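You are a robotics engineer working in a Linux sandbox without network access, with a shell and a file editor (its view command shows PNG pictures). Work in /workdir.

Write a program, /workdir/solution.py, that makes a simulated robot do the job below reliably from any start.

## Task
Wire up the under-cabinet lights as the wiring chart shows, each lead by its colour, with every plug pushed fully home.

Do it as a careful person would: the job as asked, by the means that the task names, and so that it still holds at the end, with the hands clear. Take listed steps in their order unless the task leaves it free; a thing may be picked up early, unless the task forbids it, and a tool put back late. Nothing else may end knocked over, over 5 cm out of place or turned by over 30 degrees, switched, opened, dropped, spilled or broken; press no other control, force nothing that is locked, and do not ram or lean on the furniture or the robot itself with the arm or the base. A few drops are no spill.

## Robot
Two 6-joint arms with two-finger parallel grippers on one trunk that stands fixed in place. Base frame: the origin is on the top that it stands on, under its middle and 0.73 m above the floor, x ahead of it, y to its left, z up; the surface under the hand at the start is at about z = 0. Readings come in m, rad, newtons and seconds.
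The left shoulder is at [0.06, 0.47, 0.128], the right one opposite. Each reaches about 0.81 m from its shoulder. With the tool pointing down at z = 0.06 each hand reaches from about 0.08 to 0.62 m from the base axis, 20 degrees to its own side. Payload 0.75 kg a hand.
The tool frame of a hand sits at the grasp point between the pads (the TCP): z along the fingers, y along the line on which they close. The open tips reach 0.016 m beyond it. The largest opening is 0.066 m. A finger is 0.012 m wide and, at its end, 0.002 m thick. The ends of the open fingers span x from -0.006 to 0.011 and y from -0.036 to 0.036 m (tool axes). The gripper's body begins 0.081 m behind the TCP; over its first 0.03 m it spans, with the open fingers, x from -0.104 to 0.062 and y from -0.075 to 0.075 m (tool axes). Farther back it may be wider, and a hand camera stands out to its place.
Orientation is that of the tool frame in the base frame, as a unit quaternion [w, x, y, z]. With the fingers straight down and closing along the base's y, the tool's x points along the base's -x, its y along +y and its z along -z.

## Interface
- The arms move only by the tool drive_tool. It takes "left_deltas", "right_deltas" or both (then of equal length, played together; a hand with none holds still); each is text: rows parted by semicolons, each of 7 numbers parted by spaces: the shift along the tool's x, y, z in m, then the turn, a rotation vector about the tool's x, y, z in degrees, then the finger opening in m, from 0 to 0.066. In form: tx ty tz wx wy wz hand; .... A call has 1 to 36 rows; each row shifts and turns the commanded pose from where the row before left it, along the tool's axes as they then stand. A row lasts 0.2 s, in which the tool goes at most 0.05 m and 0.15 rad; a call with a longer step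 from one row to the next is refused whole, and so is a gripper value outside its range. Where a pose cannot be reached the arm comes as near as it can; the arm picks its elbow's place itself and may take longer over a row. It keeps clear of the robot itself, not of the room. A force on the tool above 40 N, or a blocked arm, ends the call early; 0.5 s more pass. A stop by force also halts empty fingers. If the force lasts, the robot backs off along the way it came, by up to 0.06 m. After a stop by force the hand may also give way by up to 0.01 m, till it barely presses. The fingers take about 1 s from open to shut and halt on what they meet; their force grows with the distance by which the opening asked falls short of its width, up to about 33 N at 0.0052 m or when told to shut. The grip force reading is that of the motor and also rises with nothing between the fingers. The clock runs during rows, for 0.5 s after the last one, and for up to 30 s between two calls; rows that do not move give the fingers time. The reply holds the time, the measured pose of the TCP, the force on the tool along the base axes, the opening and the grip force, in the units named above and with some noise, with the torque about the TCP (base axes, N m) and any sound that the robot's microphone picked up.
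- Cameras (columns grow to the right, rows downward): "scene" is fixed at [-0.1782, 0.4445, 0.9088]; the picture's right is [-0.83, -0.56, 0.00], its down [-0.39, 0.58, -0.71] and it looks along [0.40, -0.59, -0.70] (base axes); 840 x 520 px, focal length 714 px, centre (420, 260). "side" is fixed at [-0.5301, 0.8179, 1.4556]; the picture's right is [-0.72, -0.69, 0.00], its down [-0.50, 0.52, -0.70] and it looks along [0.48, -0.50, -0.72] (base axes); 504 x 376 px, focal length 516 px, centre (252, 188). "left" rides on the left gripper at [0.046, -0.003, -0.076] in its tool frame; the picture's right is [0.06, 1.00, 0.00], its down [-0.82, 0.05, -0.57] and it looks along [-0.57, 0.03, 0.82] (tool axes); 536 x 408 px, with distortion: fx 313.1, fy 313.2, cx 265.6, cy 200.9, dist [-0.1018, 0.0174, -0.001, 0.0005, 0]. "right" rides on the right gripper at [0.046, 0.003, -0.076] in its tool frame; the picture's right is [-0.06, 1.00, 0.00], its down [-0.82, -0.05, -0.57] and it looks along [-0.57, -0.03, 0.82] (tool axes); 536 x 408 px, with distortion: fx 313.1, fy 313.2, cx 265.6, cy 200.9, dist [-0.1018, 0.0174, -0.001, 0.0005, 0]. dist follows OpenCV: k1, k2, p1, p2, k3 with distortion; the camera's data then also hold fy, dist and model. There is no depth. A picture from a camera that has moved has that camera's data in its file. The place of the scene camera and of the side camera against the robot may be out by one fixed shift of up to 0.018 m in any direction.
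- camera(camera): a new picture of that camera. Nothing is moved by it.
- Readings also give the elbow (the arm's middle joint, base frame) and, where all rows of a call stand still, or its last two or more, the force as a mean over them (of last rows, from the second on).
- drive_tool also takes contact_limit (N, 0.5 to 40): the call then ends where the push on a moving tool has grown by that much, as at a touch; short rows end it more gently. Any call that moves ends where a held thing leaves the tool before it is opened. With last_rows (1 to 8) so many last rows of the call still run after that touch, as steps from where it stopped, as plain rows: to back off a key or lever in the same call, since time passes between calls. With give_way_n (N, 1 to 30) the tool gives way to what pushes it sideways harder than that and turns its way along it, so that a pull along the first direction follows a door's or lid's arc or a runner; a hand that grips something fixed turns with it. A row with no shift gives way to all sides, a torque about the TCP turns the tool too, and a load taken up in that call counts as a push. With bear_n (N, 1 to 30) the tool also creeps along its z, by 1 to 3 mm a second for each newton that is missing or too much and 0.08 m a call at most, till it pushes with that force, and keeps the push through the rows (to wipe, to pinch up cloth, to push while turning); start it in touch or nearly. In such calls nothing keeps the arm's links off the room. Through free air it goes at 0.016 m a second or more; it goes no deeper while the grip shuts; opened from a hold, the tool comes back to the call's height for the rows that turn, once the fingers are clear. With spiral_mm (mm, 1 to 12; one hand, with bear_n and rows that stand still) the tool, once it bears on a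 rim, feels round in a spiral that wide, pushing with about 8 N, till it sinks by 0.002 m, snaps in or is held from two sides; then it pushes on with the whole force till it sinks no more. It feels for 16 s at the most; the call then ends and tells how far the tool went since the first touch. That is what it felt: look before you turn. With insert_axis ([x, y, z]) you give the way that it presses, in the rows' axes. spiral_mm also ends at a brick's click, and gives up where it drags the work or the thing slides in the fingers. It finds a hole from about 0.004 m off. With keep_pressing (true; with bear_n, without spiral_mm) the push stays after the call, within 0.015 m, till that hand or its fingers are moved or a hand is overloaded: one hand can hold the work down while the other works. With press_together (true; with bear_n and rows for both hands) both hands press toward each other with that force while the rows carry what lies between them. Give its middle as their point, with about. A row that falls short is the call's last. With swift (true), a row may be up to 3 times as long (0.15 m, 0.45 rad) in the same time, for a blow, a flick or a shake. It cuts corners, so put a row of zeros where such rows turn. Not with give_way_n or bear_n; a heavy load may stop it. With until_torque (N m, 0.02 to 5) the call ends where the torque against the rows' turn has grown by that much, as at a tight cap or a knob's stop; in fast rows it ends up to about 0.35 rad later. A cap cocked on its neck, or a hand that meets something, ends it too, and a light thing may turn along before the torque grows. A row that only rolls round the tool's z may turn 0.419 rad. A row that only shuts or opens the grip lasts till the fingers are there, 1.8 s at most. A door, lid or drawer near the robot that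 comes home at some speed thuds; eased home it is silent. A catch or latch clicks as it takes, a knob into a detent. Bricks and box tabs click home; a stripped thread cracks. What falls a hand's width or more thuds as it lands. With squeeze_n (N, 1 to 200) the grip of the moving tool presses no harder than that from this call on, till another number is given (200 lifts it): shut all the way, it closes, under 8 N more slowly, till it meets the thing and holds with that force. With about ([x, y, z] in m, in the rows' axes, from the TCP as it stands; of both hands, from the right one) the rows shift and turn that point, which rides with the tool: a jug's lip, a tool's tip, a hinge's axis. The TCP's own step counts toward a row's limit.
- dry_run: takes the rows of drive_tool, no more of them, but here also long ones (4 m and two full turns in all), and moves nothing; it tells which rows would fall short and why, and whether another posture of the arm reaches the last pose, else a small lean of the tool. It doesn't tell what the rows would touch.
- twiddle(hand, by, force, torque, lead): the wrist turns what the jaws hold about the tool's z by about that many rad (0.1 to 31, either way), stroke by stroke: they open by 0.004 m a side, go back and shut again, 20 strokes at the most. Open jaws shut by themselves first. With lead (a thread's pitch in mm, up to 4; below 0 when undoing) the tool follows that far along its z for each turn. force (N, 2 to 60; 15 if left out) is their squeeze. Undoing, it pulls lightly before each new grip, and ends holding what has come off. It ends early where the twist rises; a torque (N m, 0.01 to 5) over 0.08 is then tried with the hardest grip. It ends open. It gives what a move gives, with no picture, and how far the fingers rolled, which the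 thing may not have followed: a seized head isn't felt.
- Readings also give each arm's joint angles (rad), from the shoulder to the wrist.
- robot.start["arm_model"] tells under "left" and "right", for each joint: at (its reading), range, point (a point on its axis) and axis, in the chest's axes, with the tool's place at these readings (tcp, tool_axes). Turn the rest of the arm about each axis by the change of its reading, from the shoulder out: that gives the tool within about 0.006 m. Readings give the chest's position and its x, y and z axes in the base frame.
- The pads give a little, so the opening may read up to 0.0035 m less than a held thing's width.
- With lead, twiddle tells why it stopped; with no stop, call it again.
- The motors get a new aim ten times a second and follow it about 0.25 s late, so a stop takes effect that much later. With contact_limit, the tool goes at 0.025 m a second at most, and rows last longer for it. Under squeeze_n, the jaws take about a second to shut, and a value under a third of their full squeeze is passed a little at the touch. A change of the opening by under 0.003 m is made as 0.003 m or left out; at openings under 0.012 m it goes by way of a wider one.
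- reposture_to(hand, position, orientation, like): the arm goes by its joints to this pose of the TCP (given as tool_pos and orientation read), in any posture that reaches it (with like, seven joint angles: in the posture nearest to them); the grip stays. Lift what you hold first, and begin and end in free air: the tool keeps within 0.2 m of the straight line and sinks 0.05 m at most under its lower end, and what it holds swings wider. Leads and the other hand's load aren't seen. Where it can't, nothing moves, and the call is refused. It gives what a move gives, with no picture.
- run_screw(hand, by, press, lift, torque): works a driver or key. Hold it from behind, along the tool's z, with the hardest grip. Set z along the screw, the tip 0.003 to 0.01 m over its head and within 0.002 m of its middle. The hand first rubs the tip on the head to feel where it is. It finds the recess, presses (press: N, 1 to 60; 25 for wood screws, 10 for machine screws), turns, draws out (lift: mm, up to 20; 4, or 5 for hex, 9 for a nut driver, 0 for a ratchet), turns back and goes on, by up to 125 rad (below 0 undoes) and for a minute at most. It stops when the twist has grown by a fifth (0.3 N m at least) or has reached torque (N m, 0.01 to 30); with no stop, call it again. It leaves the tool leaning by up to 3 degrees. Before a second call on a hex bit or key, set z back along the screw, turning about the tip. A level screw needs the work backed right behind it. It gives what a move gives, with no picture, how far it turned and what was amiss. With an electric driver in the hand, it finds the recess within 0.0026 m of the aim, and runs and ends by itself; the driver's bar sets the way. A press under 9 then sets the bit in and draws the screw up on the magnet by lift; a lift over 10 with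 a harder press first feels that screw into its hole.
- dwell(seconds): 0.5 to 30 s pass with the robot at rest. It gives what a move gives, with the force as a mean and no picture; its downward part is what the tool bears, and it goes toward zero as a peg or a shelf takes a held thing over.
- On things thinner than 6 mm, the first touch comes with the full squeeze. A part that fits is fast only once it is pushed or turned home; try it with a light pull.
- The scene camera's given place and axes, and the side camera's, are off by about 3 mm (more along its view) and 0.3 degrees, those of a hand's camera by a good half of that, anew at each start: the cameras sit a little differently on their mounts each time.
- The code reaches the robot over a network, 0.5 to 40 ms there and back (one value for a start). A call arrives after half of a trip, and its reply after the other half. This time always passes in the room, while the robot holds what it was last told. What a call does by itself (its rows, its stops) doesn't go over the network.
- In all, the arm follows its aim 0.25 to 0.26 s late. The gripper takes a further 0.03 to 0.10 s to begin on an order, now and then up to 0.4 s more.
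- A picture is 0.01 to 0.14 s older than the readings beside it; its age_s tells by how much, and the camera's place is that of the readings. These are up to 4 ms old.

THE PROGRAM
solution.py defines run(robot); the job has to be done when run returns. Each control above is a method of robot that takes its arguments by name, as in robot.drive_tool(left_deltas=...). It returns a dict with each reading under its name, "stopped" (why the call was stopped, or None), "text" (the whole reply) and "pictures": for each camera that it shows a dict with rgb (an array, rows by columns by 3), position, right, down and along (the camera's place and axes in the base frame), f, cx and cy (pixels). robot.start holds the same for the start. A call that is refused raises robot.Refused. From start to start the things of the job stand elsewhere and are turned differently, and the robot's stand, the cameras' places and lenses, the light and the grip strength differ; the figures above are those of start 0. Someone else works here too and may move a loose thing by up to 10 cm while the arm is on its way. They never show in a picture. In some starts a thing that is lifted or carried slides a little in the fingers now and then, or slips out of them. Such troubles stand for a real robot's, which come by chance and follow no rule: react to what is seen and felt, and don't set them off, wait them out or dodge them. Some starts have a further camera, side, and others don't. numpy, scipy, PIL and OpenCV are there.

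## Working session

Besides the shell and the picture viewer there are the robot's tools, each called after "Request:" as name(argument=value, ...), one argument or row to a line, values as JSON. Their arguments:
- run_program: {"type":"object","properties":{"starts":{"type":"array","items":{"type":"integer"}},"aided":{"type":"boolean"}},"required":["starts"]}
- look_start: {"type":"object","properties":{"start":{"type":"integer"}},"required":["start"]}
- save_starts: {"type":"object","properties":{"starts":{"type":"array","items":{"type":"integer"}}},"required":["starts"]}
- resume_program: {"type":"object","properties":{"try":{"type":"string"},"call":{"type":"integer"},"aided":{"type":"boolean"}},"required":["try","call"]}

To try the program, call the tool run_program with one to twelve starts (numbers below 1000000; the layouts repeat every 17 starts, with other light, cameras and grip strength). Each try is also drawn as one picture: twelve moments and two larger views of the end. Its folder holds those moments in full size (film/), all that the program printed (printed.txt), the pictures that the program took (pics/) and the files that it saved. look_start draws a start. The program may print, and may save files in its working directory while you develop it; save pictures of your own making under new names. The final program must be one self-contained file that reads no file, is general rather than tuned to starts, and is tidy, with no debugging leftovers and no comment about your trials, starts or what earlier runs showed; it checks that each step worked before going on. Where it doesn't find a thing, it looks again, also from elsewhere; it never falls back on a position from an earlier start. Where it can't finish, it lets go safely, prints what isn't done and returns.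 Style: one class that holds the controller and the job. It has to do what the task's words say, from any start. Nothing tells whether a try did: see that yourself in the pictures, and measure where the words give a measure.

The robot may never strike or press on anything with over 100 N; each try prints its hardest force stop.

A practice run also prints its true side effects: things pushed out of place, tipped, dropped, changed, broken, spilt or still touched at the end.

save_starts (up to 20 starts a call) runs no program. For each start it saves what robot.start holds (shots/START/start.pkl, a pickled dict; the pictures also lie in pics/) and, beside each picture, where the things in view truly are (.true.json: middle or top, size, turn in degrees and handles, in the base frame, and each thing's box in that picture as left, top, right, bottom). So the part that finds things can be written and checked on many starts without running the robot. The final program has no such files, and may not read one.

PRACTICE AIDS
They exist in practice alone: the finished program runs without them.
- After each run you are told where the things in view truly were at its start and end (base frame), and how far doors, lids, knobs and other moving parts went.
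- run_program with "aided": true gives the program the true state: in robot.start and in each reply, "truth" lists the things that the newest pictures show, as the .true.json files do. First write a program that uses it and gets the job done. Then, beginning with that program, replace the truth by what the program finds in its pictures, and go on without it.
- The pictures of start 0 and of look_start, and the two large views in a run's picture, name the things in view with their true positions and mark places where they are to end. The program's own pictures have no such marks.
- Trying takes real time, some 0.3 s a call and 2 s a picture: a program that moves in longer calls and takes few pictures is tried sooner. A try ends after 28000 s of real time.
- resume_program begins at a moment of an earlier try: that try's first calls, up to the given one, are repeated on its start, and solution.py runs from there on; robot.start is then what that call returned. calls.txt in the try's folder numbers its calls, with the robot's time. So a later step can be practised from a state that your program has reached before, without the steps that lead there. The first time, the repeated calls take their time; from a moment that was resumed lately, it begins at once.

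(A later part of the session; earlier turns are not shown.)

```bash
cd /workdir && cat src/b_wtable.py src/c_control.py
```

```text
# ---------------------------------------------------------------- the table seen from above

CELL = 0.001
CORNER = np.array([-0.38, -0.46])
GRID = np.stack(np.meshgrid(CORNER[0] + CELL * np.arange(380), CORNER[1] + CELL * np.arange(960),
                            [HALF_WIDTH], indexing="ij"), -1)[:, :, 0]
# Places along a plug for the fingers: on its body, and on its relief, cable or pin.
PLACES, ODD_PLACES = (-0.002, -0.005, 0.001, -0.008, 0.004), (-0.019, -0.03, -0.04, 0.019)
NO_CLUTTER = dict.fromkeys(PLACES, (0, 0))
RAIL_SHADOW = np.interp(GRID[..., 0], (-0.016, -0.004), (0, 0.25))


def cells(points):
    """Table points as (column, row) of the map."""
    return ((np.asarray(points)[..., :2] - CORNER) / CELL)[..., ::-1]


def table_map(view):
    """For each cell of the table: is it in view, which lead lies there, is it bare."""
    local = apply(inv(view.pose), GRID)
    pixels = project(view, local)
    eye = view.pose[:3, 3]
    shown = (visible(view, pixels) & (np.abs(local[..., :2]).max(-1) < 1.1 * local[..., 2])
             & (np.linalg.norm(GRID - eye, axis=-1) < 2.2 * eye[2]))
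    rgb = sample(view.rgb, pixels)
    usual = np.median(rgb[shown], axis=0) if shown.any() else np.array(TABLE, np.float32)
    ratio = rgb / usual
    plain = (shown & (np.ptp(ratio, axis=-1) < 0.12) & (np.abs(np.log(ratio.mean(-1) + 0.01)) < 0.3))[..., None]
    weighted = cv2.blur(np.dstack([ratio * plain, plain]).astype(np.float32), (51, 51))
    ratio /= (weighted[..., :3] + 0.02) / (weighted[..., 3:] + 0.02)
    red, green, blue = np.moveaxis(ratio, -1, 0)
    most, least = ratio.max(-1), ratio.min(-1)
    leads = {"red": ((red - np.maximum(green, blue)) / (most + 0.3) - 0.12) / 0.2,
             "blue": ((blue - np.maximum(red, green - 0.1)) / (most + 0.3) - 0.1) / 0.16,
             "yellow": ((np.minimum(red, green) - blue) / (most + 0.3) - 0.12) / 0.2,
             "white": (least - 1.1) / 0.2,
             "black": np.minimum((0.65 - RAIL_SHADOW - most) / 0.22, (0.22 - most + least) / 0.1)}
    leads = {colour: (np.clip(share, 0, 1) * shown).astype(np.float32) for colour, share in leads.items()}
    bare = shown & (sum(leads.values()) < 0.4) & (most - least < 0.2)
    taken = np.minimum(sum(leads.values()) - leads["black"] * np.clip((most - 0.3) / 0.12, 0, 1), 1)
    return Record(shown=shown, leads=leads, bare=bare, taken=taken.astype(np.float32), eye=eye)


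def plug_shadow(plug, eye, origin, size, parts=3):
    """A plug's shape on the map, in a square of cells, as seen from the eye."""
    shape = np.zeros((size, size), np.uint8)
    for part in PLUG_PARTS[:parts]:
        points = apply(plug, part)
        flat = eye + (points - eye) * (eye[2] - HALF_WIDTH) / (eye[2] - points[:, 2:])
        outline = cv2.convexHull((cells(flat) - origin).astype(np.float32))
        cv2.fillConvexPoly(shape, (8 * outline).round().astype(np.int32), 1, shift=3)
    return shape


def axis_line(plug, first, last, origin, size):
    """A stretch of a plug's axis on the map, as weights that add up to one."""
    line = np.zeros((size, size), np.float32)
    ends = (cells(apply(plug, [(first, 0, 0), (last, 0, 0)])) - origin).round().astype(int)
    cv2.line(line, *map(tuple, ends.tolist()), 1.0)
    return line / line.sum()


def find_plugs(table, colour):
    """Loose plugs of a colour on the map, as records of pose and score."""
    half, slack, found = 48, 7, []
    others = sum(layer for name, layer in table.leads.items() if name != colour)
    known = table.shown * (1 - 0.7 * np.minimum(others, 1))
    cable = np.maximum(cv2.dilate(table.leads[colour], disc(2)), 0.4 * (1 - known))
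    share, known, cable, shown, bare = (np.pad(layer, half + slack).astype(np.float32)
                                        for layer in (table.leads[colour], known, cable, table.shown, table.bare))
    blobs = cv2.GaussianBlur(table.leads[colour], (0, 0), 4) - 0.7 * cv2.GaussianBlur(table.leads[colour], (0, 0), 14)
    for _ in range(8):
        row, column = np.unravel_index(blobs.argmax(), blobs.shape)
        if blobs[row, column] < 0.3:
            break
        window = np.s_[row:row + 2 * (half + slack) + 1, column:column + 2 * (half + slack) + 1]
        frame = (column - half, row - half), 2 * half + 1

        def attempt(yaw):
            plug = lying(*GRID[row, column, :2], yaw)
            shape = plug_shadow(plug, table.eye, *frame)
            around = cv2.dilate(shape, disc(6))
            way = axis_line(plug, -0.034, -0.021, *frame) - axis_line(plug, 0.023, 0.036, *frame)
            inside, near, area, direction = (
                cv2.matchTemplate(layer[window], np.float32(part), cv2.TM_CCORR)
                for layer, part in ((share, shape), (share, around), (known, shape), (cable, way)))
            overlap = inside / (0.7 * area + 0.3 * shape.sum() + near - inside)
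            _, score, _, at = cv2.minMaxLoc(overlap + 0.2 * (direction - 1))
            return score, yaw, at, shape, around

        best = max(map(attempt, range(-180, 180, 15)), key=lambda entry: entry[0])
        score, yaw, (right, down), shape, around = max(map(attempt, best[1] + np.arange(-9, 10, 3)),
                                                       key=lambda entry: entry[0])
        square = np.s_[row + down:row + down + len(shape), column + right:column + right + len(shape)]
        plug = lying(*(GRID[row, column, :2] + CELL * np.array([down - slack, right - slack])), yaw)
        cv2.circle(blobs, (int(column), int(row)), 9, 0, -1)
        in_view = shown[square][around > shape].mean()
        if score > 0.4 and in_view > 0.6 and bare[square][around > shape].mean() > 0.3 * in_view:
            found.append(Record(colour=colour, pose=plug, score=score * min(in_view + 0.1, 1),
                                clutter=clutter(table, plug, colour)))
        if score > 0.4:
            share[square] *= 1 - shape
            for along in (-0.012, 0.012):
                cv2.circle(blobs, cells(apply(plug, [along, 0, 0])).round().astype(int), 9, 0, -1)
    return found


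def clutter(table, plug, colour):
    """For each place along a plug, how much lies beside it and across it where the fingers would close."""
    origin = cells(plug[:3, 3]).round().astype(int) - 64
    own = cv2.dilate(plug_shadow(plug, table.eye, origin, 129, parts=2), disc(2)).astype(np.float32)
    foreign = np.maximum(table.taken - table.leads[colour], 0)

    def zone(along, first, last):
        return cells(apply(plug, [(along + x, y, 0) for x, y in product(
            np.arange(-0.009, 0.0081, CELL), np.linspace(first, last, 10))]))

    def beside(along, side):
        points = zone(along, side * 0.007, side * 0.016)
        return (sample(table.taken, points) * (1 - sample(own, points - origin))).mean()

    return {along: (max(beside(along, 1), beside(along, -1)), sample(foreign, zone(along, -0.005, 0.005)).mean())
            for along in PLACES + ODD_PLACES}


def best_plugs(plugs, wanted):
    """The likeliest sightings, one for each place and no more of a colour than are wanted."""
    kept = []
    for plug in sorted(plugs, key=lambda plug: -plug.score):
        same = [other for other in kept if other.colour == plug.colour]
        if (plug.score > 0.45 and len(same) < wanted[plug.colour]
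                and all(apart(other.pose, plug.pose) > 0.018 for other in same)):
            kept.append(plug)
    return kept


# ---------------------------------------------------------------- the controller and the job

# An arm's calibration: the base's x, y, z and yaw in the rail's frame, the joints' fixed
# offsets, the camera's error on its mount and the joints' play, which changes as they move.
BASE, OFFSET, MOUNT, PLAY = slice(0, 4), slice(4, 10), slice(10, 16), slice(16, 22)
SPREAD = np.r_[0.02, 0.02, 0.002, np.radians([2.0, 0.7, 0.7, 0.7, 3.5, 3.5, 3.5]),
               0.002, 0.002, 0.002, np.radians([0.25] * 3), np.radians([0.3] * 6)]

# How far a plug may be from where it is expected: lying, in the fingers and in its socket.
LYING_SPREAD = np.r_[0.008, 0.008, 0.0012, np.radians([3.0, 3.0, 8.0])]
HELD_SPREAD = np.r_[0.003, 0.001, 0.002, np.radians([0.7, 1.5, 0.7])]
SEATED_SPREAD = np.r_[0.004, 0.001, 0.0005, np.radians([2.0, 1.5, 3.0])]
# The pull on a carried plug that shows its cable to be caught, in N.
SNAG = 20
# Where to look for loose plugs: x, y and how late to try the place.
STATIONS = ([(-0.19, y, 0.0) for y in np.linspace(-0.27, 0.33, 5)]
            + [(-0.11, y, 0.5) for y in (-0.28, -0.195, -0.045, 0.105, 0.255)]
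            + [(-0.25, y, 1.0) for y in np.linspace(-0.2, 0.27, 4)] + [(-0.17, 0.41, 2.0)])
# Grasps as (tilt, place along the plug, roll, clearance): firm ones to plug in with, low or clear
# of a cable on the table, and rough ones that only move a plug.
LOW, HIGH = 0.001, 0.0045
FIRM_GRASPS = list(product((25, 20, 30, 15, 35, 10, 40), PLACES, [0], (LOW, HIGH)))
ROUGH_GRASPS = [*product((25, 10, 40, -5), ODD_PLACES, [0], [0]),
                *product((25, 10, -5), PLACES[:1], (-15, 15, -28, 28), [LOW])]
MARGIN = 0.003
# The farthest that a command may lie beyond the hand before the arm counts as blocked.
REACH_BEYOND = 0.057
# Turns about the pin, in rad, that keep a plug from jamming.
ROCKING = np.radians(1.8) * np.repeat([(0, 0, 0), (0, 0, 1), (0, 0, -1), (0, 1, 0), (0, -1, 0), (0, 0, 0)], 2, axis=0)


class Wiring:
    def __init__(self, robot):
        self.robot = robot
        self.now = robot.start
        self.arms = {name: self.make_arm(name) for name in ("right", "left")}
        self.working = None
        self.filled, self.home = set(), set()
        self.pushes = dict.fromkeys(SOCKETS, 0)
        self.loose = []
        self.failures = []
        self.bare = np.zeros(GRID.shape[:2], bool)

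    # ------------------------------------------------------------ the arms

    def make_arm(self, name):
        start = self.robot.start
        arm = Record(name=name, opening=OPEN, lag=np.zeros((2, 6)), calibrated=False, held=None,
                     chain=make_chain(start["arm_model"][name], np.array(start["chest position"])),
                     state=np.zeros(len(SPREAD)), covariance=np.diag(SPREAD ** 2))
        self.take_readings(arm)
        arm.command, arm.joints_at_look = arm.read, arm.joints
        view = make_view(start["pictures"][name])
        arm.mount = inv(arm.read) @ view.given
        arm.rest = tool_pose((0.32, np.sign(arm.chain.shoulder[1]) * 0.42, 0.3), 0, 0)
        self.measure_fingers(arm, view)
        return arm

    def take_readings(self, arm):
        w, x, y, z = self.now[arm.name + "_orientation"]
        arm.read = pose(Rotation.from_quat([x, y, z, w]).as_matrix(), self.now[arm.name + "_tool_pos"])
        arm.joints = np.array(self.now[arm.name + "_joint angles"])[JOINTS]
        arm.force = np.array(self.now[arm.name + "_force"])
        arm.gap = self.now[arm.name + "_opening"]

    @staticmethod
    def base(state):
        return twist(np.r_[state[:3], 0, 0, state[3]])

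    def tool(self, arm, state=None):
        """Where the hand truly is."""
        state = arm.state if state is None else state
        return (self.base(state) @ forward(arm.chain, arm.joints + state[OFFSET] + state[PLAY])
                @ inv(forward(arm.chain, arm.joints)) @ arm.read)

    def mount(self, arm, state=None):
        return arm.mount @ twist((arm.state if state is None else state)[MOUNT])

    def joints_for(self, arm, tool):
        """The joint readings at which the hand is truly at that pose."""
        return (backward(arm.chain, inv(self.base(arm.state)) @ tool)
                - arm.state[OFFSET] - arm.state[PLAY])

    @staticmethod
    def room(arm, joints):
        """How far the joints are from their stops, a straight elbow and a straight wrist."""
        low, high = arm.chain.range.T
        return min((joints - low).min(), (high - joints).min(), joints[2] - 0.3, joints[4] - 0.2)

    def drive(self, arm, path, opening=None, **limits):
        """Command the poses of the path, one a row; gives why it was stopped, if it was."""
        arm.opening = arm.opening if opening is None else opening
        path = [row for start, goal in zip([arm.command] + path, path) for row in self.route(arm, start, goal, 0.048)]
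        for first in range(0, len(path), 36):
            rows = []
            for target in path[first:first + 36]:
                step = untwist(inv(arm.command) @ target)
                rows.append(" ".join("%.6f" % v for v in (*step[:3], *np.degrees(step[3:]), arm.opening)))
                arm.command = target
            self.now = self.robot.drive_tool(**{arm.name + "_deltas": ";".join(rows)}, **limits)
            self.take_readings(arm)
            if self.now["stopped"] or "out of reach" in self.now["text"]:
                arm.command = arm.read
                return self.now["stopped"] or "out of reach"
        return None

    def route(self, arm, start, goal, step=0.04):
        """Rows from one commanded pose to another: straight if the arm allows, else by its joints."""
        change = untwist(inv(start) @ goal)
        count = int(max(np.linalg.norm(change[:3]) / step, np.linalg.norm(change[3:]) / 0.13)) + 1
        if count == 1:
            return [goal]
        path = [start @ twist(change * k / count) for k in range(count + 1)]
        joints = np.array([backward(arm.chain, target) for target in path])
        if (np.abs(np.diff(joints, axis=0)).max() < 0.3
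                and all(self.room(arm, between) > -0.08 for between in joints[1:-1])):
            return path[1:]
        while True:
            path = [start] + [forward(arm.chain, between)
                              for between in np.linspace(joints[0], joints[-1], count + 1)[1:-1]] + [goal]
            steps = np.array([untwist(inv(a) @ b) for a, b in zip(path, path[1:])])
            if (np.linalg.norm(steps.reshape(-1, 2, 3), axis=2) <= [step, 0.13]).all():
                return path[1:]
            count += 1

    def aim(self, arm, tool):
        """The command that brings the hand to a pose, allowing for the joints' friction."""
        goal, present = self.joints_for(arm, tool), backward(arm.chain, arm.read)
        held = backward(arm.chain, arm.command) - present
        lag = np.where(goal > present, arm.lag[1], arm.lag[0])
        return forward(arm.chain, goal + np.where(np.abs(goal - present) < 0.001, held, lag))

    def move(self, arm, *tools, opening=None, step=0.04, free=True, **limits):
        """Move the hand through the poses, and learn how far its joints trail their commands."""
        before, path = backward(arm.chain, arm.read), [arm.command]
        for tool in tools[:-1]:
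            path += self.route(arm, path[-1], forward(arm.chain, self.joints_for(arm, tool)), step)
        path += self.route(arm, path[-1], self.aim(arm, tools[-1]), step)
        stopped = self.drive(arm, path[1:] + path[-1:], opening, **limits)
        if stopped:
            raise RuntimeError(stopped)
        command, after = backward(arm.chain, arm.command), backward(arm.chain, arm.read)
        if free and np.linalg.norm(arm.force) < 14:
            for joint, (moved, lag) in enumerate(zip(after - before, np.clip(command - after, -0.025, 0.025))):
                if abs(moved) > 0.0015 and len(tools) == 1:
                    arm.lag[int(moved > 0), joint] = lag
                arm.lag[:, joint] = min(arm.lag[0, joint], lag), max(arm.lag[1, joint], lag)

    def grip(self, arm, opening):
        self.drive(arm, [arm.command] * 2, opening)

    def travel(self, arm, goal, opening=None):
        """Take the empty hand to a pose, high enough to pass over the devices and the leads."""
        ends = [withdrawn(tool, 0.09 - tool[2, 3]) for tool in (self.tool(arm), goal) if tool[2, 3] < 0.08]
        self.move(arm, *ends, goal, opening=opening)

    def park(self, arm):
        self.travel(arm, self.base(arm.state) @ arm.rest, OPEN)

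    def use(self, name):
        """Make an arm the working one, with the other out of its way."""
        arm = self.arms[name]
        if self.working is not arm:
            self.park(self.working)
            if not arm.calibrated:
                arm.state[BASE] = self.working.state[BASE]
            self.working = arm
            self.park(arm)
        if not arm.calibrated and not self.calibrate(arm):
            raise RuntimeError("the %s hand's camera does not see the rail" % name)
        return arm

    # ------------------------------------------------------------ looking

    def find_rail(self):
        """Find the rail in the fixed cameras' pictures, or else from the right hand."""
        arm = self.working = self.arms["right"]
        pictures = [picture for name, picture in self.robot.start["pictures"].items() if name not in self.arms]
        for y in (-0.2, -0.05, -0.35, None):
            found = [find_rail_on_table(make_view(picture)) for picture in pictures]
            for rail, _ in sorted(found, key=lambda result: -result[1]):
                for each in self.arms.values():
                    each.state[BASE] = np.r_[inv(rail)[:3, 3], -np.radians(heading(rail))]
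                if self.calibrate(arm):
                    return
            if y is not None:
                self.move(arm, self.base(arm.state) @ tool_pose((0.28, y, 0.3), 0, 5))
                pictures = [self.robot.camera(camera=arm.name)["pictures"][arm.name]]
        raise RuntimeError("the rail with the sockets is not in view")

    def calibrate(self, arm):
        """Look at the rail from three places; tells whether it was seen."""
        first, second, close = (-0.1, 0.14, 0.03) if arm.name == "right" else (0.32, 0.22, 0.26)
        for y in (first, second):
            self.move(arm, tool_pose((-0.08, y, 0.22), 0, 20), opening=OPEN)
            self.look(arm)
        if arm.calibrated:
            self.move(arm, tool_pose((-0.07, close, 0.11), 0, 35))
            self.look(arm)
        return arm.calibrated

    def measure_fingers(self, arm, view):
        """Learn from the fingers' edges how the camera sits on the hand."""
        result = fit(view, lambda state: inv(self.mount(arm, state)), arm.state, arm.covariance,
                     lambda seen, reach: match_fingers(view, seen, reach, arm.gap), (24, 12, 6, 4, 3))
        arm.fingers_known = result.share > 0.75
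        if arm.fingers_known:
            arm.state, arm.covariance = result.state, result.covariance

    def look(self, arm):
        """A picture from the hand; what it shows of the rail corrects the arm's calibration."""
        view = make_view(self.robot.camera(camera=arm.name)["pictures"][arm.name])
        arm.read = view.given @ inv(arm.mount)
        if not arm.fingers_known:
            self.measure_fingers(arm, view)
        if arm.held and arm.held.firm:
            self.measure_held(arm, view)
        fingers = view.hidden = finger_mask(view, self.mount(arm), arm.gap, 3 if arm.fingers_known else 20)
        kept = np.ones(len(SPREAD))
        kept[PLAY] = 0.9 * np.exp(-np.abs(arm.joints - arm.joints_at_look).max() / 0.2)
        arm.joints_at_look = arm.joints
        arm.state = kept * arm.state
        arm.covariance = np.outer(kept, kept) * arm.covariance + np.diag((1 - kept ** 2) * SPREAD ** 2)

        def model(state):
            return inv(self.tool(arm, state) @ self.mount(arm, state))

        def matcher(seen, reach):
            return match_rail(view, seen, reach, [name for name in SOCKETS if name not in self.filled])

        for socket in self.filled:
            hide_plug(view, model(arm.state) @ seated(socket), 3)
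        if arm.held:
            hide_plug(view, inv(self.mount(arm)) @ arm.held.pose, 2)
        start, reaches = None, (8, 4, 2)
        if not arm.calibrated:
            rough, _ = aim_at_rail(view, model(arm.state), 12)
            start, reaches = state_for(model, rough, arm.state, arm.covariance), (14, 10, 8, 6, 4, 2)
        result = fit(view, model, arm.state, arm.covariance, matcher, reaches, start)
        view.located = result.share > (0.35 if arm.calibrated else 0.6) and result.support > 12 and result.surprise < 7
        if view.located:
            arm.state, arm.covariance, arm.calibrated = result.state, result.covariance, True
        view.pose, view.hidden = inv(model(arm.state)), fingers
        return view

    @staticmethod
    def fit_plug(view, seen, colour, spread, reaches, start=None):
        """Fit a plug near the pose at which the camera should see it."""
        return fit(view, lambda state: seen @ twist(state), np.zeros(6), np.diag(spread ** 2),
                   lambda at, reach: match_plug(view, at, reach, colour), reaches, start)

    def measure_held(self, arm, view):
        """See how the plug sits in the fingers."""
        held = arm.held
        result = self.fit_plug(view, inv(self.mount(arm)) @ held.gripped, held.colour, HELD_SPREAD,
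                               (10, 6, 4, 2), untwist(inv(held.gripped) @ held.pose))
        held.seen = result.support > 20
        if held.seen:
            held.pose = held.gripped @ twist(result.state)

    def map_table(self, arm):
        view = self.look(arm)
        for socket in self.filled:
            hide_plug(view, inv(view.pose) @ seated(socket), 2)
        table = table_map(view)
        self.bare[table.shown] = table.bare[table.shown]
        return table

    def viewpoint(self, arm, spot, distance):
        """A pose over a spot of the table, leaning toward the shoulder no more than reach demands."""
        spot = np.r_[spot[:2], 0.0]
        axis = unit(np.cross([0, 0, 1], apply(self.base(arm.state), arm.chain.shoulder) - spot))
        for lean in np.radians(np.arange(0, 46, 5)):
            tool = twist(np.r_[spot, lean * axis]) @ tool_pose((0, 0, distance), 0, -10)
            if self.room(arm, self.joints_for(arm, tool)) > 0.1:
                return tool
        return None
```

```bash
cd /workdir && cat src/d_job.py src/z_run.py
```

```text
    def survey(self):
        """Find the loose plugs, looking first where they were last seen."""
        wanted = {colour: len(set(sockets) - self.filled) for colour, sockets in CHART.items()}
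        stations, found = list(STATIONS), []
        while stations:
            sure = [plug for plug in found if plug.score > 0.65 or not self.failures_at(plug)
                    and any(old.colour == plug.colour and apart(old.pose, plug.pose) < 0.006 for old in self.loose)]
            missing = [colour for colour in CHART if sum(plug.colour == colour for plug in sure) < wanted[colour]]
            if not missing:
                break
            clues = [old.pose[1, 3] for old in self.loose if old.colour in missing
                     and not any(apart(old.pose, plug.pose) < 0.02 for plug in sure)]
            here = self.tool(self.working)[1, 3]
            station = min(stations, key=lambda s: s[2] + 0.2 * abs(s[1] - here)
                          + min((abs(s[1] - y) for y in clues), default=0))
            stations.remove(station)
            for name in (self.working.name, "right", "left"):
                if self.viewpoint(self.arms[name], station, 0.18) is not None:
                    arm = self.use(name)
                    self.travel(arm, self.viewpoint(arm, station, 0.18), OPEN)
                    table = self.map_table(arm)
                    seen = [plug for colour in missing for plug in find_plugs(table, colour)]
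                    found = best_plugs(found + seen, wanted)
                    break
        self.loose = found

    def look_closely(self, arm, plug):
        """See a plug from straight above, and what lies beside it."""
        for shift in ((0, 0), (-0.025, 0.025), (-0.025, -0.025)):
            spot = np.clip(plug.pose[:2, 3] + shift, [-0.4, -0.275], [-0.06, 0.35])
            self.travel(arm, self.viewpoint(arm, spot, 0.11), OPEN)
            table = self.map_table(arm)
            near = [other for other in find_plugs(table, plug.colour) if apart(other.pose, plug.pose) < 0.025]
            if near:
                best = max(near, key=lambda other: other.score)
                if best.score > plug.score - 0.1 or apart(best.pose, plug.pose) < 0.005:
                    plug.pose, plug.clutter = best.pose, best.clutter
                    return
        raise RuntimeError("the %s plug is no longer where it was" % plug.colour)

    # ------------------------------------------------------------ planning

    def strain(self, arm, tool):
        """A cost that grows as a pose, or the way to it, nears the end of the arm's reach."""
        room = min(self.room(arm, self.joints_for(arm, each)) for each in (tool, withdrawn(tool, 0.07)))
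        return 4 * max(0.3 - room, 0) if room > 0.04 else np.inf

    def way_for(self, plug, target, arms, grasps=FIRM_GRASPS):
        """The best arm and grasp to take a plug to a pose; its cost is infinite if there is none."""
        boxes = [*SURROUNDINGS, *(part[:2] for part in RAIL_PARTS),
                 *(plug_box(socket) for socket in self.filled if apart(seated(socket), target) > 0.001)]
        best = Record(cost=np.inf)
        for arm, (tilt, along, roll, clearance) in product(arms, grasps):
            beside, across = plug.clutter[along]
            cost = (abs(tilt - 25) / 25 + 40 * abs(along - PLACES[0]) + abs(roll) / 15 + 12 * across
                    + (0.6 + 3 * beside if clearance == HIGH else 12 * beside) + 0.5 * (arm is not self.working))
            hold = grasp(tilt, along, roll, clearance)
            for end in (plug.pose, target):
                cost += self.strain(arm, end @ hold) if cost < best.cost else 0
            if cost < best.cost and all(gap_to(withdrawn(end @ hold, by), boxes) > MARGIN
                                        for end, by in product((plug.pose, target), (0, 0.03, 0.06))):
                best = Record(cost=cost, arm=arm, hold=hold, target=target, firm=grasps is FIRM_GRASPS)
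        return best

    @staticmethod
    def blocks(socket, plug):
        """Would a plug in that socket keep the fingers from a loose one?"""
        return gap_to(plug.pose @ grasp(25, -0.005), [plug_box(socket)]) < MARGIN + 0.002

    def failures_at(self, plug):
        return sum(apart(plug.pose, failure) < 0.02 for failure in self.failures)

    def choose(self):
        """The loose plug to take next, and its socket."""
        options = []
        for plug, socket in product(self.loose, set(SOCKETS) - self.filled):
            if plug.colour == LEAD_FOR[socket]:
                others = [other for other in self.loose if other is not plug]
                twins = [other for other in others if other.colour == plug.colour]
                crossed = any((plug.pose[1, 3] > twin.pose[1, 3]) != (socket == CHART[plug.colour][0]) for twin in twins)
                cost = (min(self.way_for(plug, seated(socket), self.arms.values()).cost, 5)
                        + (0.5 + 6 * apart(plug.pose, seated(socket)) + 2 * crossed if twins else 0)
                        + 6 * sum(self.blocks(socket, other) for other in others)
                        + 3 * self.failures_at(plug)
                        + 20 * max(0.65 - plug.score, 0))
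                options.append((cost, socket, plug))
        if not options:
            raise RuntimeError("no loose plug is in view")
        _, socket, plug = min(options, key=lambda option: option[:2])
        for other in self.loose:
            if other is not plug and self.blocks(socket, other):
                return other, min((name for name in CHART[other.colour] if name not in self.filled),
                                  key=lambda name: apart(seated(name), other.pose))
        return plug, socket

    def way_aside(self, plug, socket, arms, grasps):
        """A way to a free spot of the table from which the plug can go on to its socket."""
        free = ndimage.uniform_filter(self.bare.astype(float), 45)
        spots = [lying(x, y, 0) for x, y in product((-0.09, -0.115, -0.14), np.arange(-0.26, 0.33, 0.02))]

        def cost(spot):
            column, row = cells(spot[:3, 3]).round().astype(int)
            return 2 * apart(spot, plug.pose) + apart(spot, seated(socket)) + 2 * (1 - free[row, column])

        for spot in sorted(spots, key=cost)[:30]:
            there = Record(pose=spot, clutter=NO_CLUTTER)
            if apart(spot, plug.pose) > 0.03 and self.way_for(there, seated(socket), self.arms.values()).cost < 2:
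                way = self.way_for(plug, spot, arms, grasps)
                if way.cost < np.inf:
                    return way
        return Record(cost=np.inf)

    def plan(self, plug, socket, arms):
        """A way to the socket, or to a better spot of the table where that is the safer step."""
        way = self.way_for(plug, seated(socket), arms)
        way.direct = True
        way.cost += 10 * any(self.blocks(socket, other) for other in self.loose if other is not plug)
        retry = 5 * (self.failures_at(plug) % 3 == 2)
        way.cost += retry
        for grasps, extra in ((FIRM_GRASPS, 1.5 + retry), (ROUGH_GRASPS, 1.5)):
            if way.cost > 2.5:
                aside = self.way_aside(plug, socket, arms, grasps)
                aside.cost, aside.direct = aside.cost + extra, False
                way = min(way, aside, key=lambda each: each.cost)
        if way.cost == np.inf:
            raise RuntimeError("the %s plug cannot be reached" % plug.colour)
        return way

    # ------------------------------------------------------------ handling a plug

    def measure_lying(self, arm, plug, reaches):
        """Correct a lying plug's pose from a new picture; gives the pose as seen, or None."""
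        view = self.look(arm)
        result = self.fit_plug(view, inv(view.pose) @ plug.pose, plug.colour, LYING_SPREAD, reaches)
        if result.share < 0.4 or result.support < 25:
            return None
        measured = plug.pose @ twist(result.state)
        plug.pose = lying(*measured[:2, 3], heading(measured))
        return measured

    def close_on(self, arm, colour, measured, hold, firm=True):
        """Shut the fingers on a plug that was seen at that pose."""
        self.grip(arm, 0)
        gripped = inv(hold) @ twist(untwist(hold @ inv(self.tool(arm)) @ measured) * [1, 0, 1, 0, 1, 0])
        arm.held = Record(colour=colour, gripped=gripped, pose=gripped, firm=firm)
        if firm:
            self.check_grip(arm)

    def pick(self, arm, plug, way):
        """Take a lying plug from the sides, and lift it."""
        self.travel(arm, withdrawn(plug.pose @ way.hold, 0.04), 0.04)
        measured = self.measure_lying(arm, plug, (20, 14, 10, 6, 4, 2))
        for _ in range(3):
            if measured is None and way.firm:
                break
            self.move(arm, withdrawn(plug.pose @ way.hold, 0.016), opening=NARROW, step=0.01)
            measured = self.measure_lying(arm, plug, (8, 4, 2))
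            if np.linalg.norm((withdrawn(plug.pose @ way.hold, 0.016) - self.tool(arm))[:3, 3]) < 0.003:
                break
        if measured is None and way.firm:
            raise RuntimeError("the %s plug is not under the hand" % plug.colour)
        self.move(arm, plug.pose @ way.hold, step=0.006, free=False)
        self.close_on(arm, plug.colour, measured if way.firm else plug.pose, way.hold, way.firm)
        tip = apply(plug.pose, TIP)
        if any(abs(SOCKETS[socket][1] - tip[1]) < 0.03 for socket in self.filled) and tip[0] > -0.045:
            self.move(arm, shifted(self.tool(arm), [-0.045 - tip[0], 0, 0.004]), step=0.01, free=False)
        self.move(arm, withdrawn(self.tool(arm), 0.04 if way.firm else 0.01), step=0.01)
        if way.firm:
            self.look_at_held(arm)

    def check_grip(self, arm):
        if arm.gap < 0.008:
            arm.held = None
            raise RuntimeError("the plug is not in the fingers")
        if arm.gap > 0.0128:
            raise RuntimeError("the fingers hold more than the plug")

    def look_at_held(self, arm):
        self.check_grip(arm)
        self.look(arm)
        if not arm.held.seen or abs(apply(inv(arm.held.pose), [PAD_MIDDLE, 0, 0.01])[0]) > 0.011:
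            raise RuntimeError("the plug does not sit well in the fingers")

    def carry(self, arm, target):
        """Take the held plug over the leads, to a place above and before the target."""
        start, height = self.tool(arm) @ arm.held.pose, 0.055 if arm.held.firm else 0.025
        ends = [pose(end[:3, :3], (min(end[0, 3], -0.055), end[1, 3], height)) @ inv(arm.held.pose)
                for end in (start, target)]
        self.move(arm, *ends, step=0.02, contact_limit=SNAG)

    def set_down(self, arm, target):
        self.carry(arm, target)
        for height in (0.015, 0.002):
            self.move(arm, shifted(target, [0, 0, height]) @ inv(arm.held.pose), step=0.01, free=height > 0.01)
        self.release(arm)

    def release(self, arm):
        self.grip(arm, NARROW)
        arm.held = None
        self.move(arm, withdrawn(self.tool(arm), 0.045), step=0.012)

    def tip(self, arm, socket):
        """Where the held plug's pin ends, from the socket's mouth."""
        return apply(self.tool(arm) @ arm.held.pose, TIP) - SOCKETS[socket]

    def holding(self, arm, socket, depth, aside=(0, 0)):
        """The hand's pose with the held plug's pin that deep in the socket."""
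        return shifted(seated(socket, depth), np.r_[0, aside]) @ inv(arm.held.pose)

    def pressing(self, arm, tool, force):
        """The command with which the hand, at that pose, slides on and pushes straight toward the rail."""
        pin = apply(arm.held.pose, TIP)
        joints = self.joints_for(arm, tool)
        lag = np.where(self.joints_for(arm, shifted(tool, (0.002, 0, 0))) > joints, arm.lag[1], arm.lag[0])
        lever = jacobian(lambda at: apply(self.base(arm.state) @ forward(arm.chain, at + arm.state[OFFSET]), pin),
                         joints)[0]
        strain = force * lever / STIFFNESS
        while True:
            command = forward(arm.chain, joints + lag + strain)
            if np.linalg.norm((command - arm.read)[:3, 3]) < REACH_BEYOND:
                return command
            strain[np.abs(strain).argmax()] *= 0.97

    def enter(self, arm, socket):
        """Line the pin up with the socket and slide it in as far as it goes freely."""
        self.move(arm, self.holding(arm, socket, -0.02), step=0.015)
        for aside in 0.0012 * np.array([(0, 0), (0, 0), (0, 1), (0, -1), (1, 0), (-1, 0)]):
            self.look_at_held(arm)
            self.move(arm, self.holding(arm, socket, -0.009, aside), step=0.006)
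            self.look_at_held(arm)
            for _ in range(6):
                self.move(arm, self.holding(arm, socket, -0.003, aside), step=0.004)
                self.look_at_held(arm)
                if np.linalg.norm(self.tip(arm, socket)[1:] - aside) < 0.0012:
                    break
            self.move(arm, self.holding(arm, socket, 0.006, aside), step=0.002, free=False)
            self.look_at_held(arm)
            tip = self.tip(arm, socket)
            if tip[0] > 0.0025 and np.linalg.norm(tip[1:]) < 0.0035:
                return
            self.move(arm, self.holding(arm, socket, -0.014), step=0.005, free=False)
        raise RuntimeError("the pin does not find the socket '%s'" % socket)

    def push(self, arm, socket):
        """Push harder and harder, rocking the plug, till it snaps home; then ease off."""
        self.pushes[socket] += 1
        trim = np.zeros(3)
        for force in range(4, 34, 3):
            tool = self.holding(arm, socket, min(self.tip(arm, socket)[0] + 0.001, PIN_LENGTH))
            stopped = self.drive(arm, [self.pressing(arm, swung(tool, SOCKETS[socket], trim + rock), force)
                                       for rock in ROCKING])
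            if "snap" in self.now["text"]:
                self.home.add(socket)
            if socket in self.home or stopped or arm.gap < 0.008:
                break
            self.look(arm)
            trim = np.clip(trim - 0.6 * untwist(self.tool(arm) @ arm.held.pose)[3:], -0.06, 0.06)
        if not stopped:
            self.drive(arm, [self.pressing(arm, self.tool(arm), less) for less in np.linspace(force, -2, 8)[1:]])

    def check_socket(self, arm, socket, view):
        """Note what a picture shows of a socket; gives the pose of the plug in it, if one is seen."""
        seen = inv(view.pose)
        result = max((self.fit_plug(view, seen @ seated(socket), LEAD_FOR[socket], SEATED_SPREAD, (6, 4, 2),
                                    np.r_[short, np.zeros(5)]) for short in (0, -0.003, -0.006)),
                     key=lambda each: each.support)
        if result.share > 0.75 and result.support > 40:
            if result.state[0] > -0.0007:
                self.home.add(socket)
            elif result.state[0] < -0.002:
                self.home.discard(socket)
            return seated(socket) @ twist(result.state)
        if match_socket(view, seen, SOCKETS[socket], 4) is not None:
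            self.filled.discard(socket)
            self.home.discard(socket)
        return None

    def finish(self, arm, socket):
        """Push the held plug home, let it go and see how it sits."""
        self.filled.add(socket)
        self.push(arm, socket)
        self.release(arm)
        self.check_socket(arm, socket, self.look(arm))

    def press_home(self, socket):
        """Take a new grip on a plug that is part of the way in, and push it again."""
        plug = Record(pose=seated(socket, 0.006), clutter=NO_CLUTTER)
        way = self.way_for(plug, seated(socket), self.arms.values())
        arm = self.use(way.arm.name)
        self.travel(arm, withdrawn(plug.pose @ way.hold, 0.045), NARROW)
        for by in (0.016, 0.016, 0):
            measured = self.check_socket(arm, socket, self.look(arm))
            if socket in self.home or socket not in self.filled:
                return
            plug.pose = plug.pose if measured is None else measured
            self.move(arm, withdrawn(plug.pose @ way.hold, by), step=0.008)
        self.close_on(arm, LEAD_FOR[socket], plug.pose, way.hold)
        self.look(arm)
        self.finish(arm, socket)

    def let_go(self):
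        """Put down what the working hand holds, and lift it clear."""
        arm = self.working
        if arm.held and not any(np.abs(self.tip(arm, socket) - [0.008, 0, 0]).max() < 0.005 for socket in self.filled):
            plug = self.tool(arm) @ arm.held.pose
            if plug[0, 3] > -0.045:
                self.move(arm, shifted(self.tool(arm), [-0.05 - plug[0, 3], 0, 0]), step=0.006, free=False)
            self.set_down(arm, lying(min(plug[0, 3], -0.085), plug[1, 3], heading(plug)))
        elif arm.opening < NARROW:
            self.release(arm)

    # ------------------------------------------------------------ the job

    def wire_one(self):
        """Take one loose plug to its socket, or a step nearer to it."""
        self.survey()
        plug, socket = self.choose()
        place = plug.pose
        try:
            arm = self.use(self.plan(plug, socket, self.arms.values()).arm.name)
            self.look_closely(arm, plug)
            way = self.plan(plug, socket, [arm])
            self.pick(arm, plug, way)
            if not way.direct:
                self.set_down(arm, way.target)
                plug.pose = way.target
                return
            self.carry(arm, seated(socket))
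            self.enter(arm, socket)
        except RuntimeError:
            self.failures.append(place)
            raise
        self.loose = [other for other in self.loose if other is not plug]
        self.finish(arm, socket)

    def inspect(self):
        """Look at every plug in the rail once more."""
        for socket in SOCKETS:
            if socket in self.filled:
                plug = Record(pose=seated(socket), clutter=NO_CLUTTER)
                way = self.way_for(plug, plug.pose, [self.working])
                way = way if way.cost < np.inf else self.way_for(plug, plug.pose, self.arms.values())
                arm = self.use(way.arm.name)
                self.travel(arm, withdrawn(plug.pose @ way.hold, 0.06), OPEN)
                self.check_socket(arm, socket, self.look(arm))

    def next_step(self):
        """Do the next thing that is needed; tells whether the job is done."""
        self.let_go()
        short = min(self.filled - self.home, key=lambda socket: (self.pushes[socket], socket), default=None)
        if short and (self.pushes[short] < 3 or len(self.filled) == len(SOCKETS)):
            self.press_home(short)
        elif len(self.filled) < len(SOCKETS):
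            self.wire_one()
        else:
            self.inspect()
            return len(self.home) == len(SOCKETS)
        return False

    def run(self):
        self.find_rail()
        for _ in range(32):
            try:
                if self.next_step():
                    break
            except RuntimeError as trouble:
                print("Trying again:", trouble)
        self.park(self.working)


def run(robot):
    Wiring(robot).run()
```

```bash
cd /workdir && cat dev/full.py dev/logger.py build.py lib.py lg.sh rg.sh; ls; ls runs; nproc; free -g
```

```text
import functools, traceback
FITS=[]; VIEWS=open('views.pkl','wb')
_fit=fit
def fit(*a,**k):
    r=_fit(*a,**k); FITS.append(r); del FITS[:-20]; return r
def mm(v): return '['+' '.join('%.1f'%(x*1e3) for x in v)+']'
def dg(v): return '['+' '.join('%.1f'%x for x in np.degrees(v))+']'
def ps(P): return '(%.0f,%.0f,%.0f)'%(P[0,3]*1e3,P[1,3]*1e3,heading(P))
def wrap(name,before=None,after=None):
    f=getattr(Wiring,name)
    @functools.wraps(f)
    def g(s,*a,**k):
        if before: before(s,*a,**k)
        try: o=f(s,*a,**k)
        except RuntimeError as e:
            if not hasattr(e,'said'): say(s.robot.n,'TROUBLE in',name,e); e.said=1
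            raise
        if after: after(s,o,*a,**k)
        return o
    setattr(Wiring,name,g)
def a_look(s,v,arm):
    x=FITS[-1]; t=''
    if arm.held and arm.held.firm:
        h=FITS[-2]; t=' held %s %s sh %.2f sup %.0f'%(mm(h.state[:3]),dg(h.state[3:]),h.share,h.support)
        if getattr(s,'sock',None): t+=' tip '+mm(s.tip(arm,s.sock))+' ang '+dg(untwist(s.tool(arm)@arm.held.pose)[3:])
    say(s.robot.n,'  look',arm.name[0],int(v.located),'sh %.2f sup %.0f sur %.1f so %d'%(x.share,x.support,x.surprise,(x.rows[:,7]>10).sum()//2)+t)
    pickle.dump((s.robot.n,Record(pose=v.pose,mount=s.mount(arm),tool=s.tool(arm),base=s.base(arm.state),filled=set(s.filled),gap=arm.gap,arm=arm.name,held=arm.held and Record(**vars(arm.held)),sock=getattr(s,'sock',None))),VIEWS); VIEWS.flush()
wrap('look',after=a_look)
def a_move(s,o,arm,*T,**k):
    say(s.robot.n,'  move',arm.name[0],o or '','to',mm(T[-1][:3,3]),'err',mm((s.tool(arm)-T[-1])[:3,3]),'F',arm.force,'gap %.4f'%arm.gap)
wrap('move',after=a_move)
def a_drive(s,o,arm,*a,**k):
    if getattr(s,'pushing',None): say(s.robot.n,'  push',o or '','tip',mm(s.tip(arm,s.sock)),'ang',dg(untwist(s.tool(arm)@arm.held.pose)[3:]),'cmd',mm((arm.command-arm.read)[:3,3]),'F',arm.force,'gap %.4f'%arm.gap)
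wrap('drive',after=a_drive)
wrap('push',lambda s,*a:setattr(s,'pushing',1),lambda s,o,*a:(setattr(s,'pushing',0),say(s.robot.n,'PUSHED',a[1],a[1] in s.home)))
wrap('survey',after=lambda s,o:say(s.robot.n,'SURVEY',' '.join('%s%s%.2f'%(p.colour[:3],ps(p.pose),p.score) for p in sorted(s.loose,key=lambda p:p.colour))))
wrap('choose',after=lambda s,o:(setattr(s,'sock',None),say(s.robot.n,'CHOOSE',o[0].colour,ps(o[0].pose),o[1])))
def a_plan(s,w,plug,socket,arms):
    say(s.robot.n,'PLAN',plug.colour,ps(plug.pose),w.arm.name,'direct' if w.direct else ('aside ' if w.firm else 'rough ')+ps(w.target),'tilt %.0f'%np.degrees(np.arcsin(w.hold[0,2])),mm(w.hold[:3,3]),'cost %.1f'%w.cost,' '.join('%.0f/%.0f'%(100*a,100*b) for a,b in plug.clutter.values()))
wrap('plan',after=a_plan)
def a_lying(s,m,arm,plug,*a):
    x=FITS[-1]; say(s.robot.n,'  lying',m is not None and ps(m),mm(x.state[:3]),dg(x.state[3:]),'sh %.2f sup %.0f'%(x.share,x.support))
wrap('measure_lying',after=a_lying)
wrap('check_socket',after=lambda s,o,arm,sock,v:say(s.robot.n,'DEPTH',sock,(lambda f:'%.1f sh %.2f sup %.0f'%(10+f.state[0]*1e3,f.share,f.support))(max(FITS[-3:],key=lambda f:f.support)),'home' if sock in s.home else 'SHORT' if sock in s.filled else 'EMPTY'))
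wrap('enter',lambda s,arm,sock,*a:setattr(s,'sock',sock))
wrap('press_home',lambda s,sock:(setattr(s,'sock',sock),say(s.robot.n,'PRESS',sock)))
def dump(s):
    pickle.dump({k:v for k,v in vars(s).items() if k not in('robot','now')},open('state_%d.pkl'%s.robot.n,'wb'))
wrap('next_step',dump)
for n in ('wire_one','pick','look_closely'): wrap(n)
def run(robot):
    r=Logger(robot); t=time.process_time(); w=Wiring(r)
    try: w.run()
    except Exception: say(traceback.format_exc()); print(traceback.format_exc()[-200:])
    r.camera(camera='scene')
    say('END',len(w.home),len(w.filled),'calls',r.n,'clock',w.now['clock'],'cpu %.0f'%(time.process_time()-t))


import pickle, time
np.set_printoptions(precision=4, suppress=True, linewidth=170)
LOG = open('log.txt', 'w')
def say(*a):
    print(*a, file=LOG, flush=True)
class Logger:
    def __init__(s, robot):
        s.r = robot; s.start = robot.start; s.Refused = robot.Refused; s.f = open('calls.pkl', 'wb'); s.n = 0; s.truth = robot.start.get('truth')
        pickle.dump(('start', {}, robot.start), s.f)
    def __getattr__(s, name):
        def call(**k):
            o = getattr(s.r, name)(**k); s.n += 1
            pickle.dump((name, k, o), s.f); s.f.flush()
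            if o.get('truth'): s.truth = o['truth']
            extra = [l for l in o['text'].split('\n') if not l.startswith(('left_', 'right_', 'chest', 'clock', 'left joints allow', 'right joints allow', 'stops so far'))]
            if name != 'camera' and (extra or o['stopped']): say('   call', s.n, name, {a: b for a, b in k.items() if 'deltas' not in a}, o['stopped'], extra)
            return o
        return call
import sys,glob
s=''.join(open(f).read() for f in sorted(glob.glob('src/[a-y]_*.py')))
if len(sys.argv)>1: s+=open('dev/logger.py').read()+open(sys.argv[1]).read()
else: s+=open('src/z_run.py').read()
open('solution.py','w').write(s); compile(s,'solution.py','exec')
# dev: loads the program's sources as a module namespace
import pickle,time,sys,glob,os
exec(compile(''.join(open(_f).read() for _f in sorted(glob.glob('/workdir/src/[a-y]_*.py'))),'/workdir/solution.py','exec'))
np.set_printoptions(precision=4,suppress=True,linewidth=170)
def draw(view,res=None,scale=2,label=None,rot=True):
    im=cv2.resize(np.ascontiguousarray(view.rgb[:,:,::-1]).astype(np.uint8),None,fx=scale,fy=scale,interpolation=cv2.INTER_CUBIC)
    for r in ([] if res is None else res if isinstance(res,list) else [res]):
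        for row,a in zip(r.rows,r.agree):
            p=tuple(((row[3:5]+.5)*scale-.5).round().astype(int)); cv2.circle(im,p,4 if row[7]>10 else 1,(0,255,0) if a else (0,0,255),1)
    if rot: im=np.ascontiguousarray(im[::-1,::-1])
    if label is not None: cv2.putText(im,str(label),(5,20),0,.6,(0,255,255),2)
    return im
def sheet(ims,name='v/s.png',cols=3):
    h=max(i.shape[0] for i in ims); w=max(i.shape[1] for i in ims); cols=min(cols,len(ims))
    S=np.zeros(((len(ims)+cols-1)//cols*h,cols*w,3),np.uint8)
    for k,i in enumerate(ims): S[k//cols*h:k//cols*h+i.shape[0],k%cols*w:k%cols*w+i.shape[1]]=i
    cv2.imwrite(name,S)
def calls(run):
    f=open(glob.glob(f'/workdir/runs/{run}'+('' if run.endswith('/') else '*'))[0]+'/calls.pkl','rb'); L=[]
    while True:
        try: L.append(pickle.load(f))
        except EOFError: return L
def pic(L,i,scale=1,crop=None):
    c,p=list(L[i][2]['pictures'].items())[0]; im=p['rgb'][:,:,::-1]
    if c in('left','right'): im=im[::-1,::-1]
    if crop: im=im[crop[1]:crop[3],crop[0]:crop[2]]
    im=cv2.resize(np.ascontiguousarray(im),None,fx=scale,fy=scale,interpolation=cv2.INTER_CUBIC if scale>1 else cv2.INTER_AREA)
    cv2.putText(im,str(i),(5,20),0,.6,(0,255,255),2); return im
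def replay_views(run):
    """views with poses, by running the program's look() on the logged calls"""
    L=calls(run); rb=Record(start=L[0][2]); w=Wiring(rb); w.find_rail(); V={}
    for i,e in enumerate(L):
        if 'right_tool_pos' in e[2]:
            w.now=e[2]
            for a in w.arms.values(): w.take_readings(a)
        if e[0]=='camera' and e[1]['camera'] in w.arms:
            rb.camera=lambda camera:e[2]; V[i]=w.look(w.arms[e[1]['camera']])
    return L,w,V
def views(run):
    f=open(glob.glob(f'/workdir/runs/{run}'+('' if run.endswith('/') else '*'))[0]+'/views.pkl','rb'); V={}
    while True:
        try: n,v=pickle.load(f); V[n]=v
        except EOFError: return V
def full_view(L,V,i):
    v=make_view(L[i][2]['pictures'][V[i].arm]); v.pose=V[i].pose; return v
#!/bin/bash
# lg.sh RUN PATTERN : compact log view
grep -E "$2" runs/$1*/log.txt | sed -e 's/stopped in row.*measured one/STOP/' -e 's/ gap 0.010.//' -e 's/drive_tool {} None//' | tr -s ' ' | cut -c1-${3:-130}
#!/bin/bash
# rg.sh RUN a b : log lines in a call range
awk -v a=$2 -v b=$3 '$1>=a && $1<=b' runs/$1*/log.txt | sed -e 's/stopped in row.*measured one/STOP/' -e 's/ gap 0.010.//' -e 's/ sur [0-9.]*//' | tr -s ' ' | cut -c1-${4:-170}
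ba.pkl
ba2.pkl
build.py
cal1.py
cal2.py
cal3.py
dev
explib.py
g0.py
k1.py
k2.py
k3.py
kin.py
lag.pkl
lg.sh
lib.py
m2.py
mont.py
params.pkl
params2.pkl
pics
poses.pkl
pv.py
rail.py
rg.sh
runs
shots
solution.py
src
src_v1
start0
t1.py
t10.py
t11.py
t12.py
t13.py
t14.py
t15.py
t16.py
t17.py
t18.py
t19.py
t2.py
t20.py
t21.py
t22.py
t23.py
t24.py
t25.py
t26.py
t27.py
t28.py
t29.py
t3.py
t4.py
t5.py
t6.py
t7.py
t8.py
t9.py
v
views005.pkl
vis.py
vw.py
z.py
002_start0
003_start0
003_start1
003_start5
003_start8
004_start0
005_start1
005_start10
005_start13
005_start15
005_start2
005_start3
005_start5
005_start7
006_start0
007_start0
008_start1
008_start3
008_start5
2
               total        used        free      shared  buff/cache   available
Mem:               3           0           3           0           0           3
Swap:              0           0           0
```

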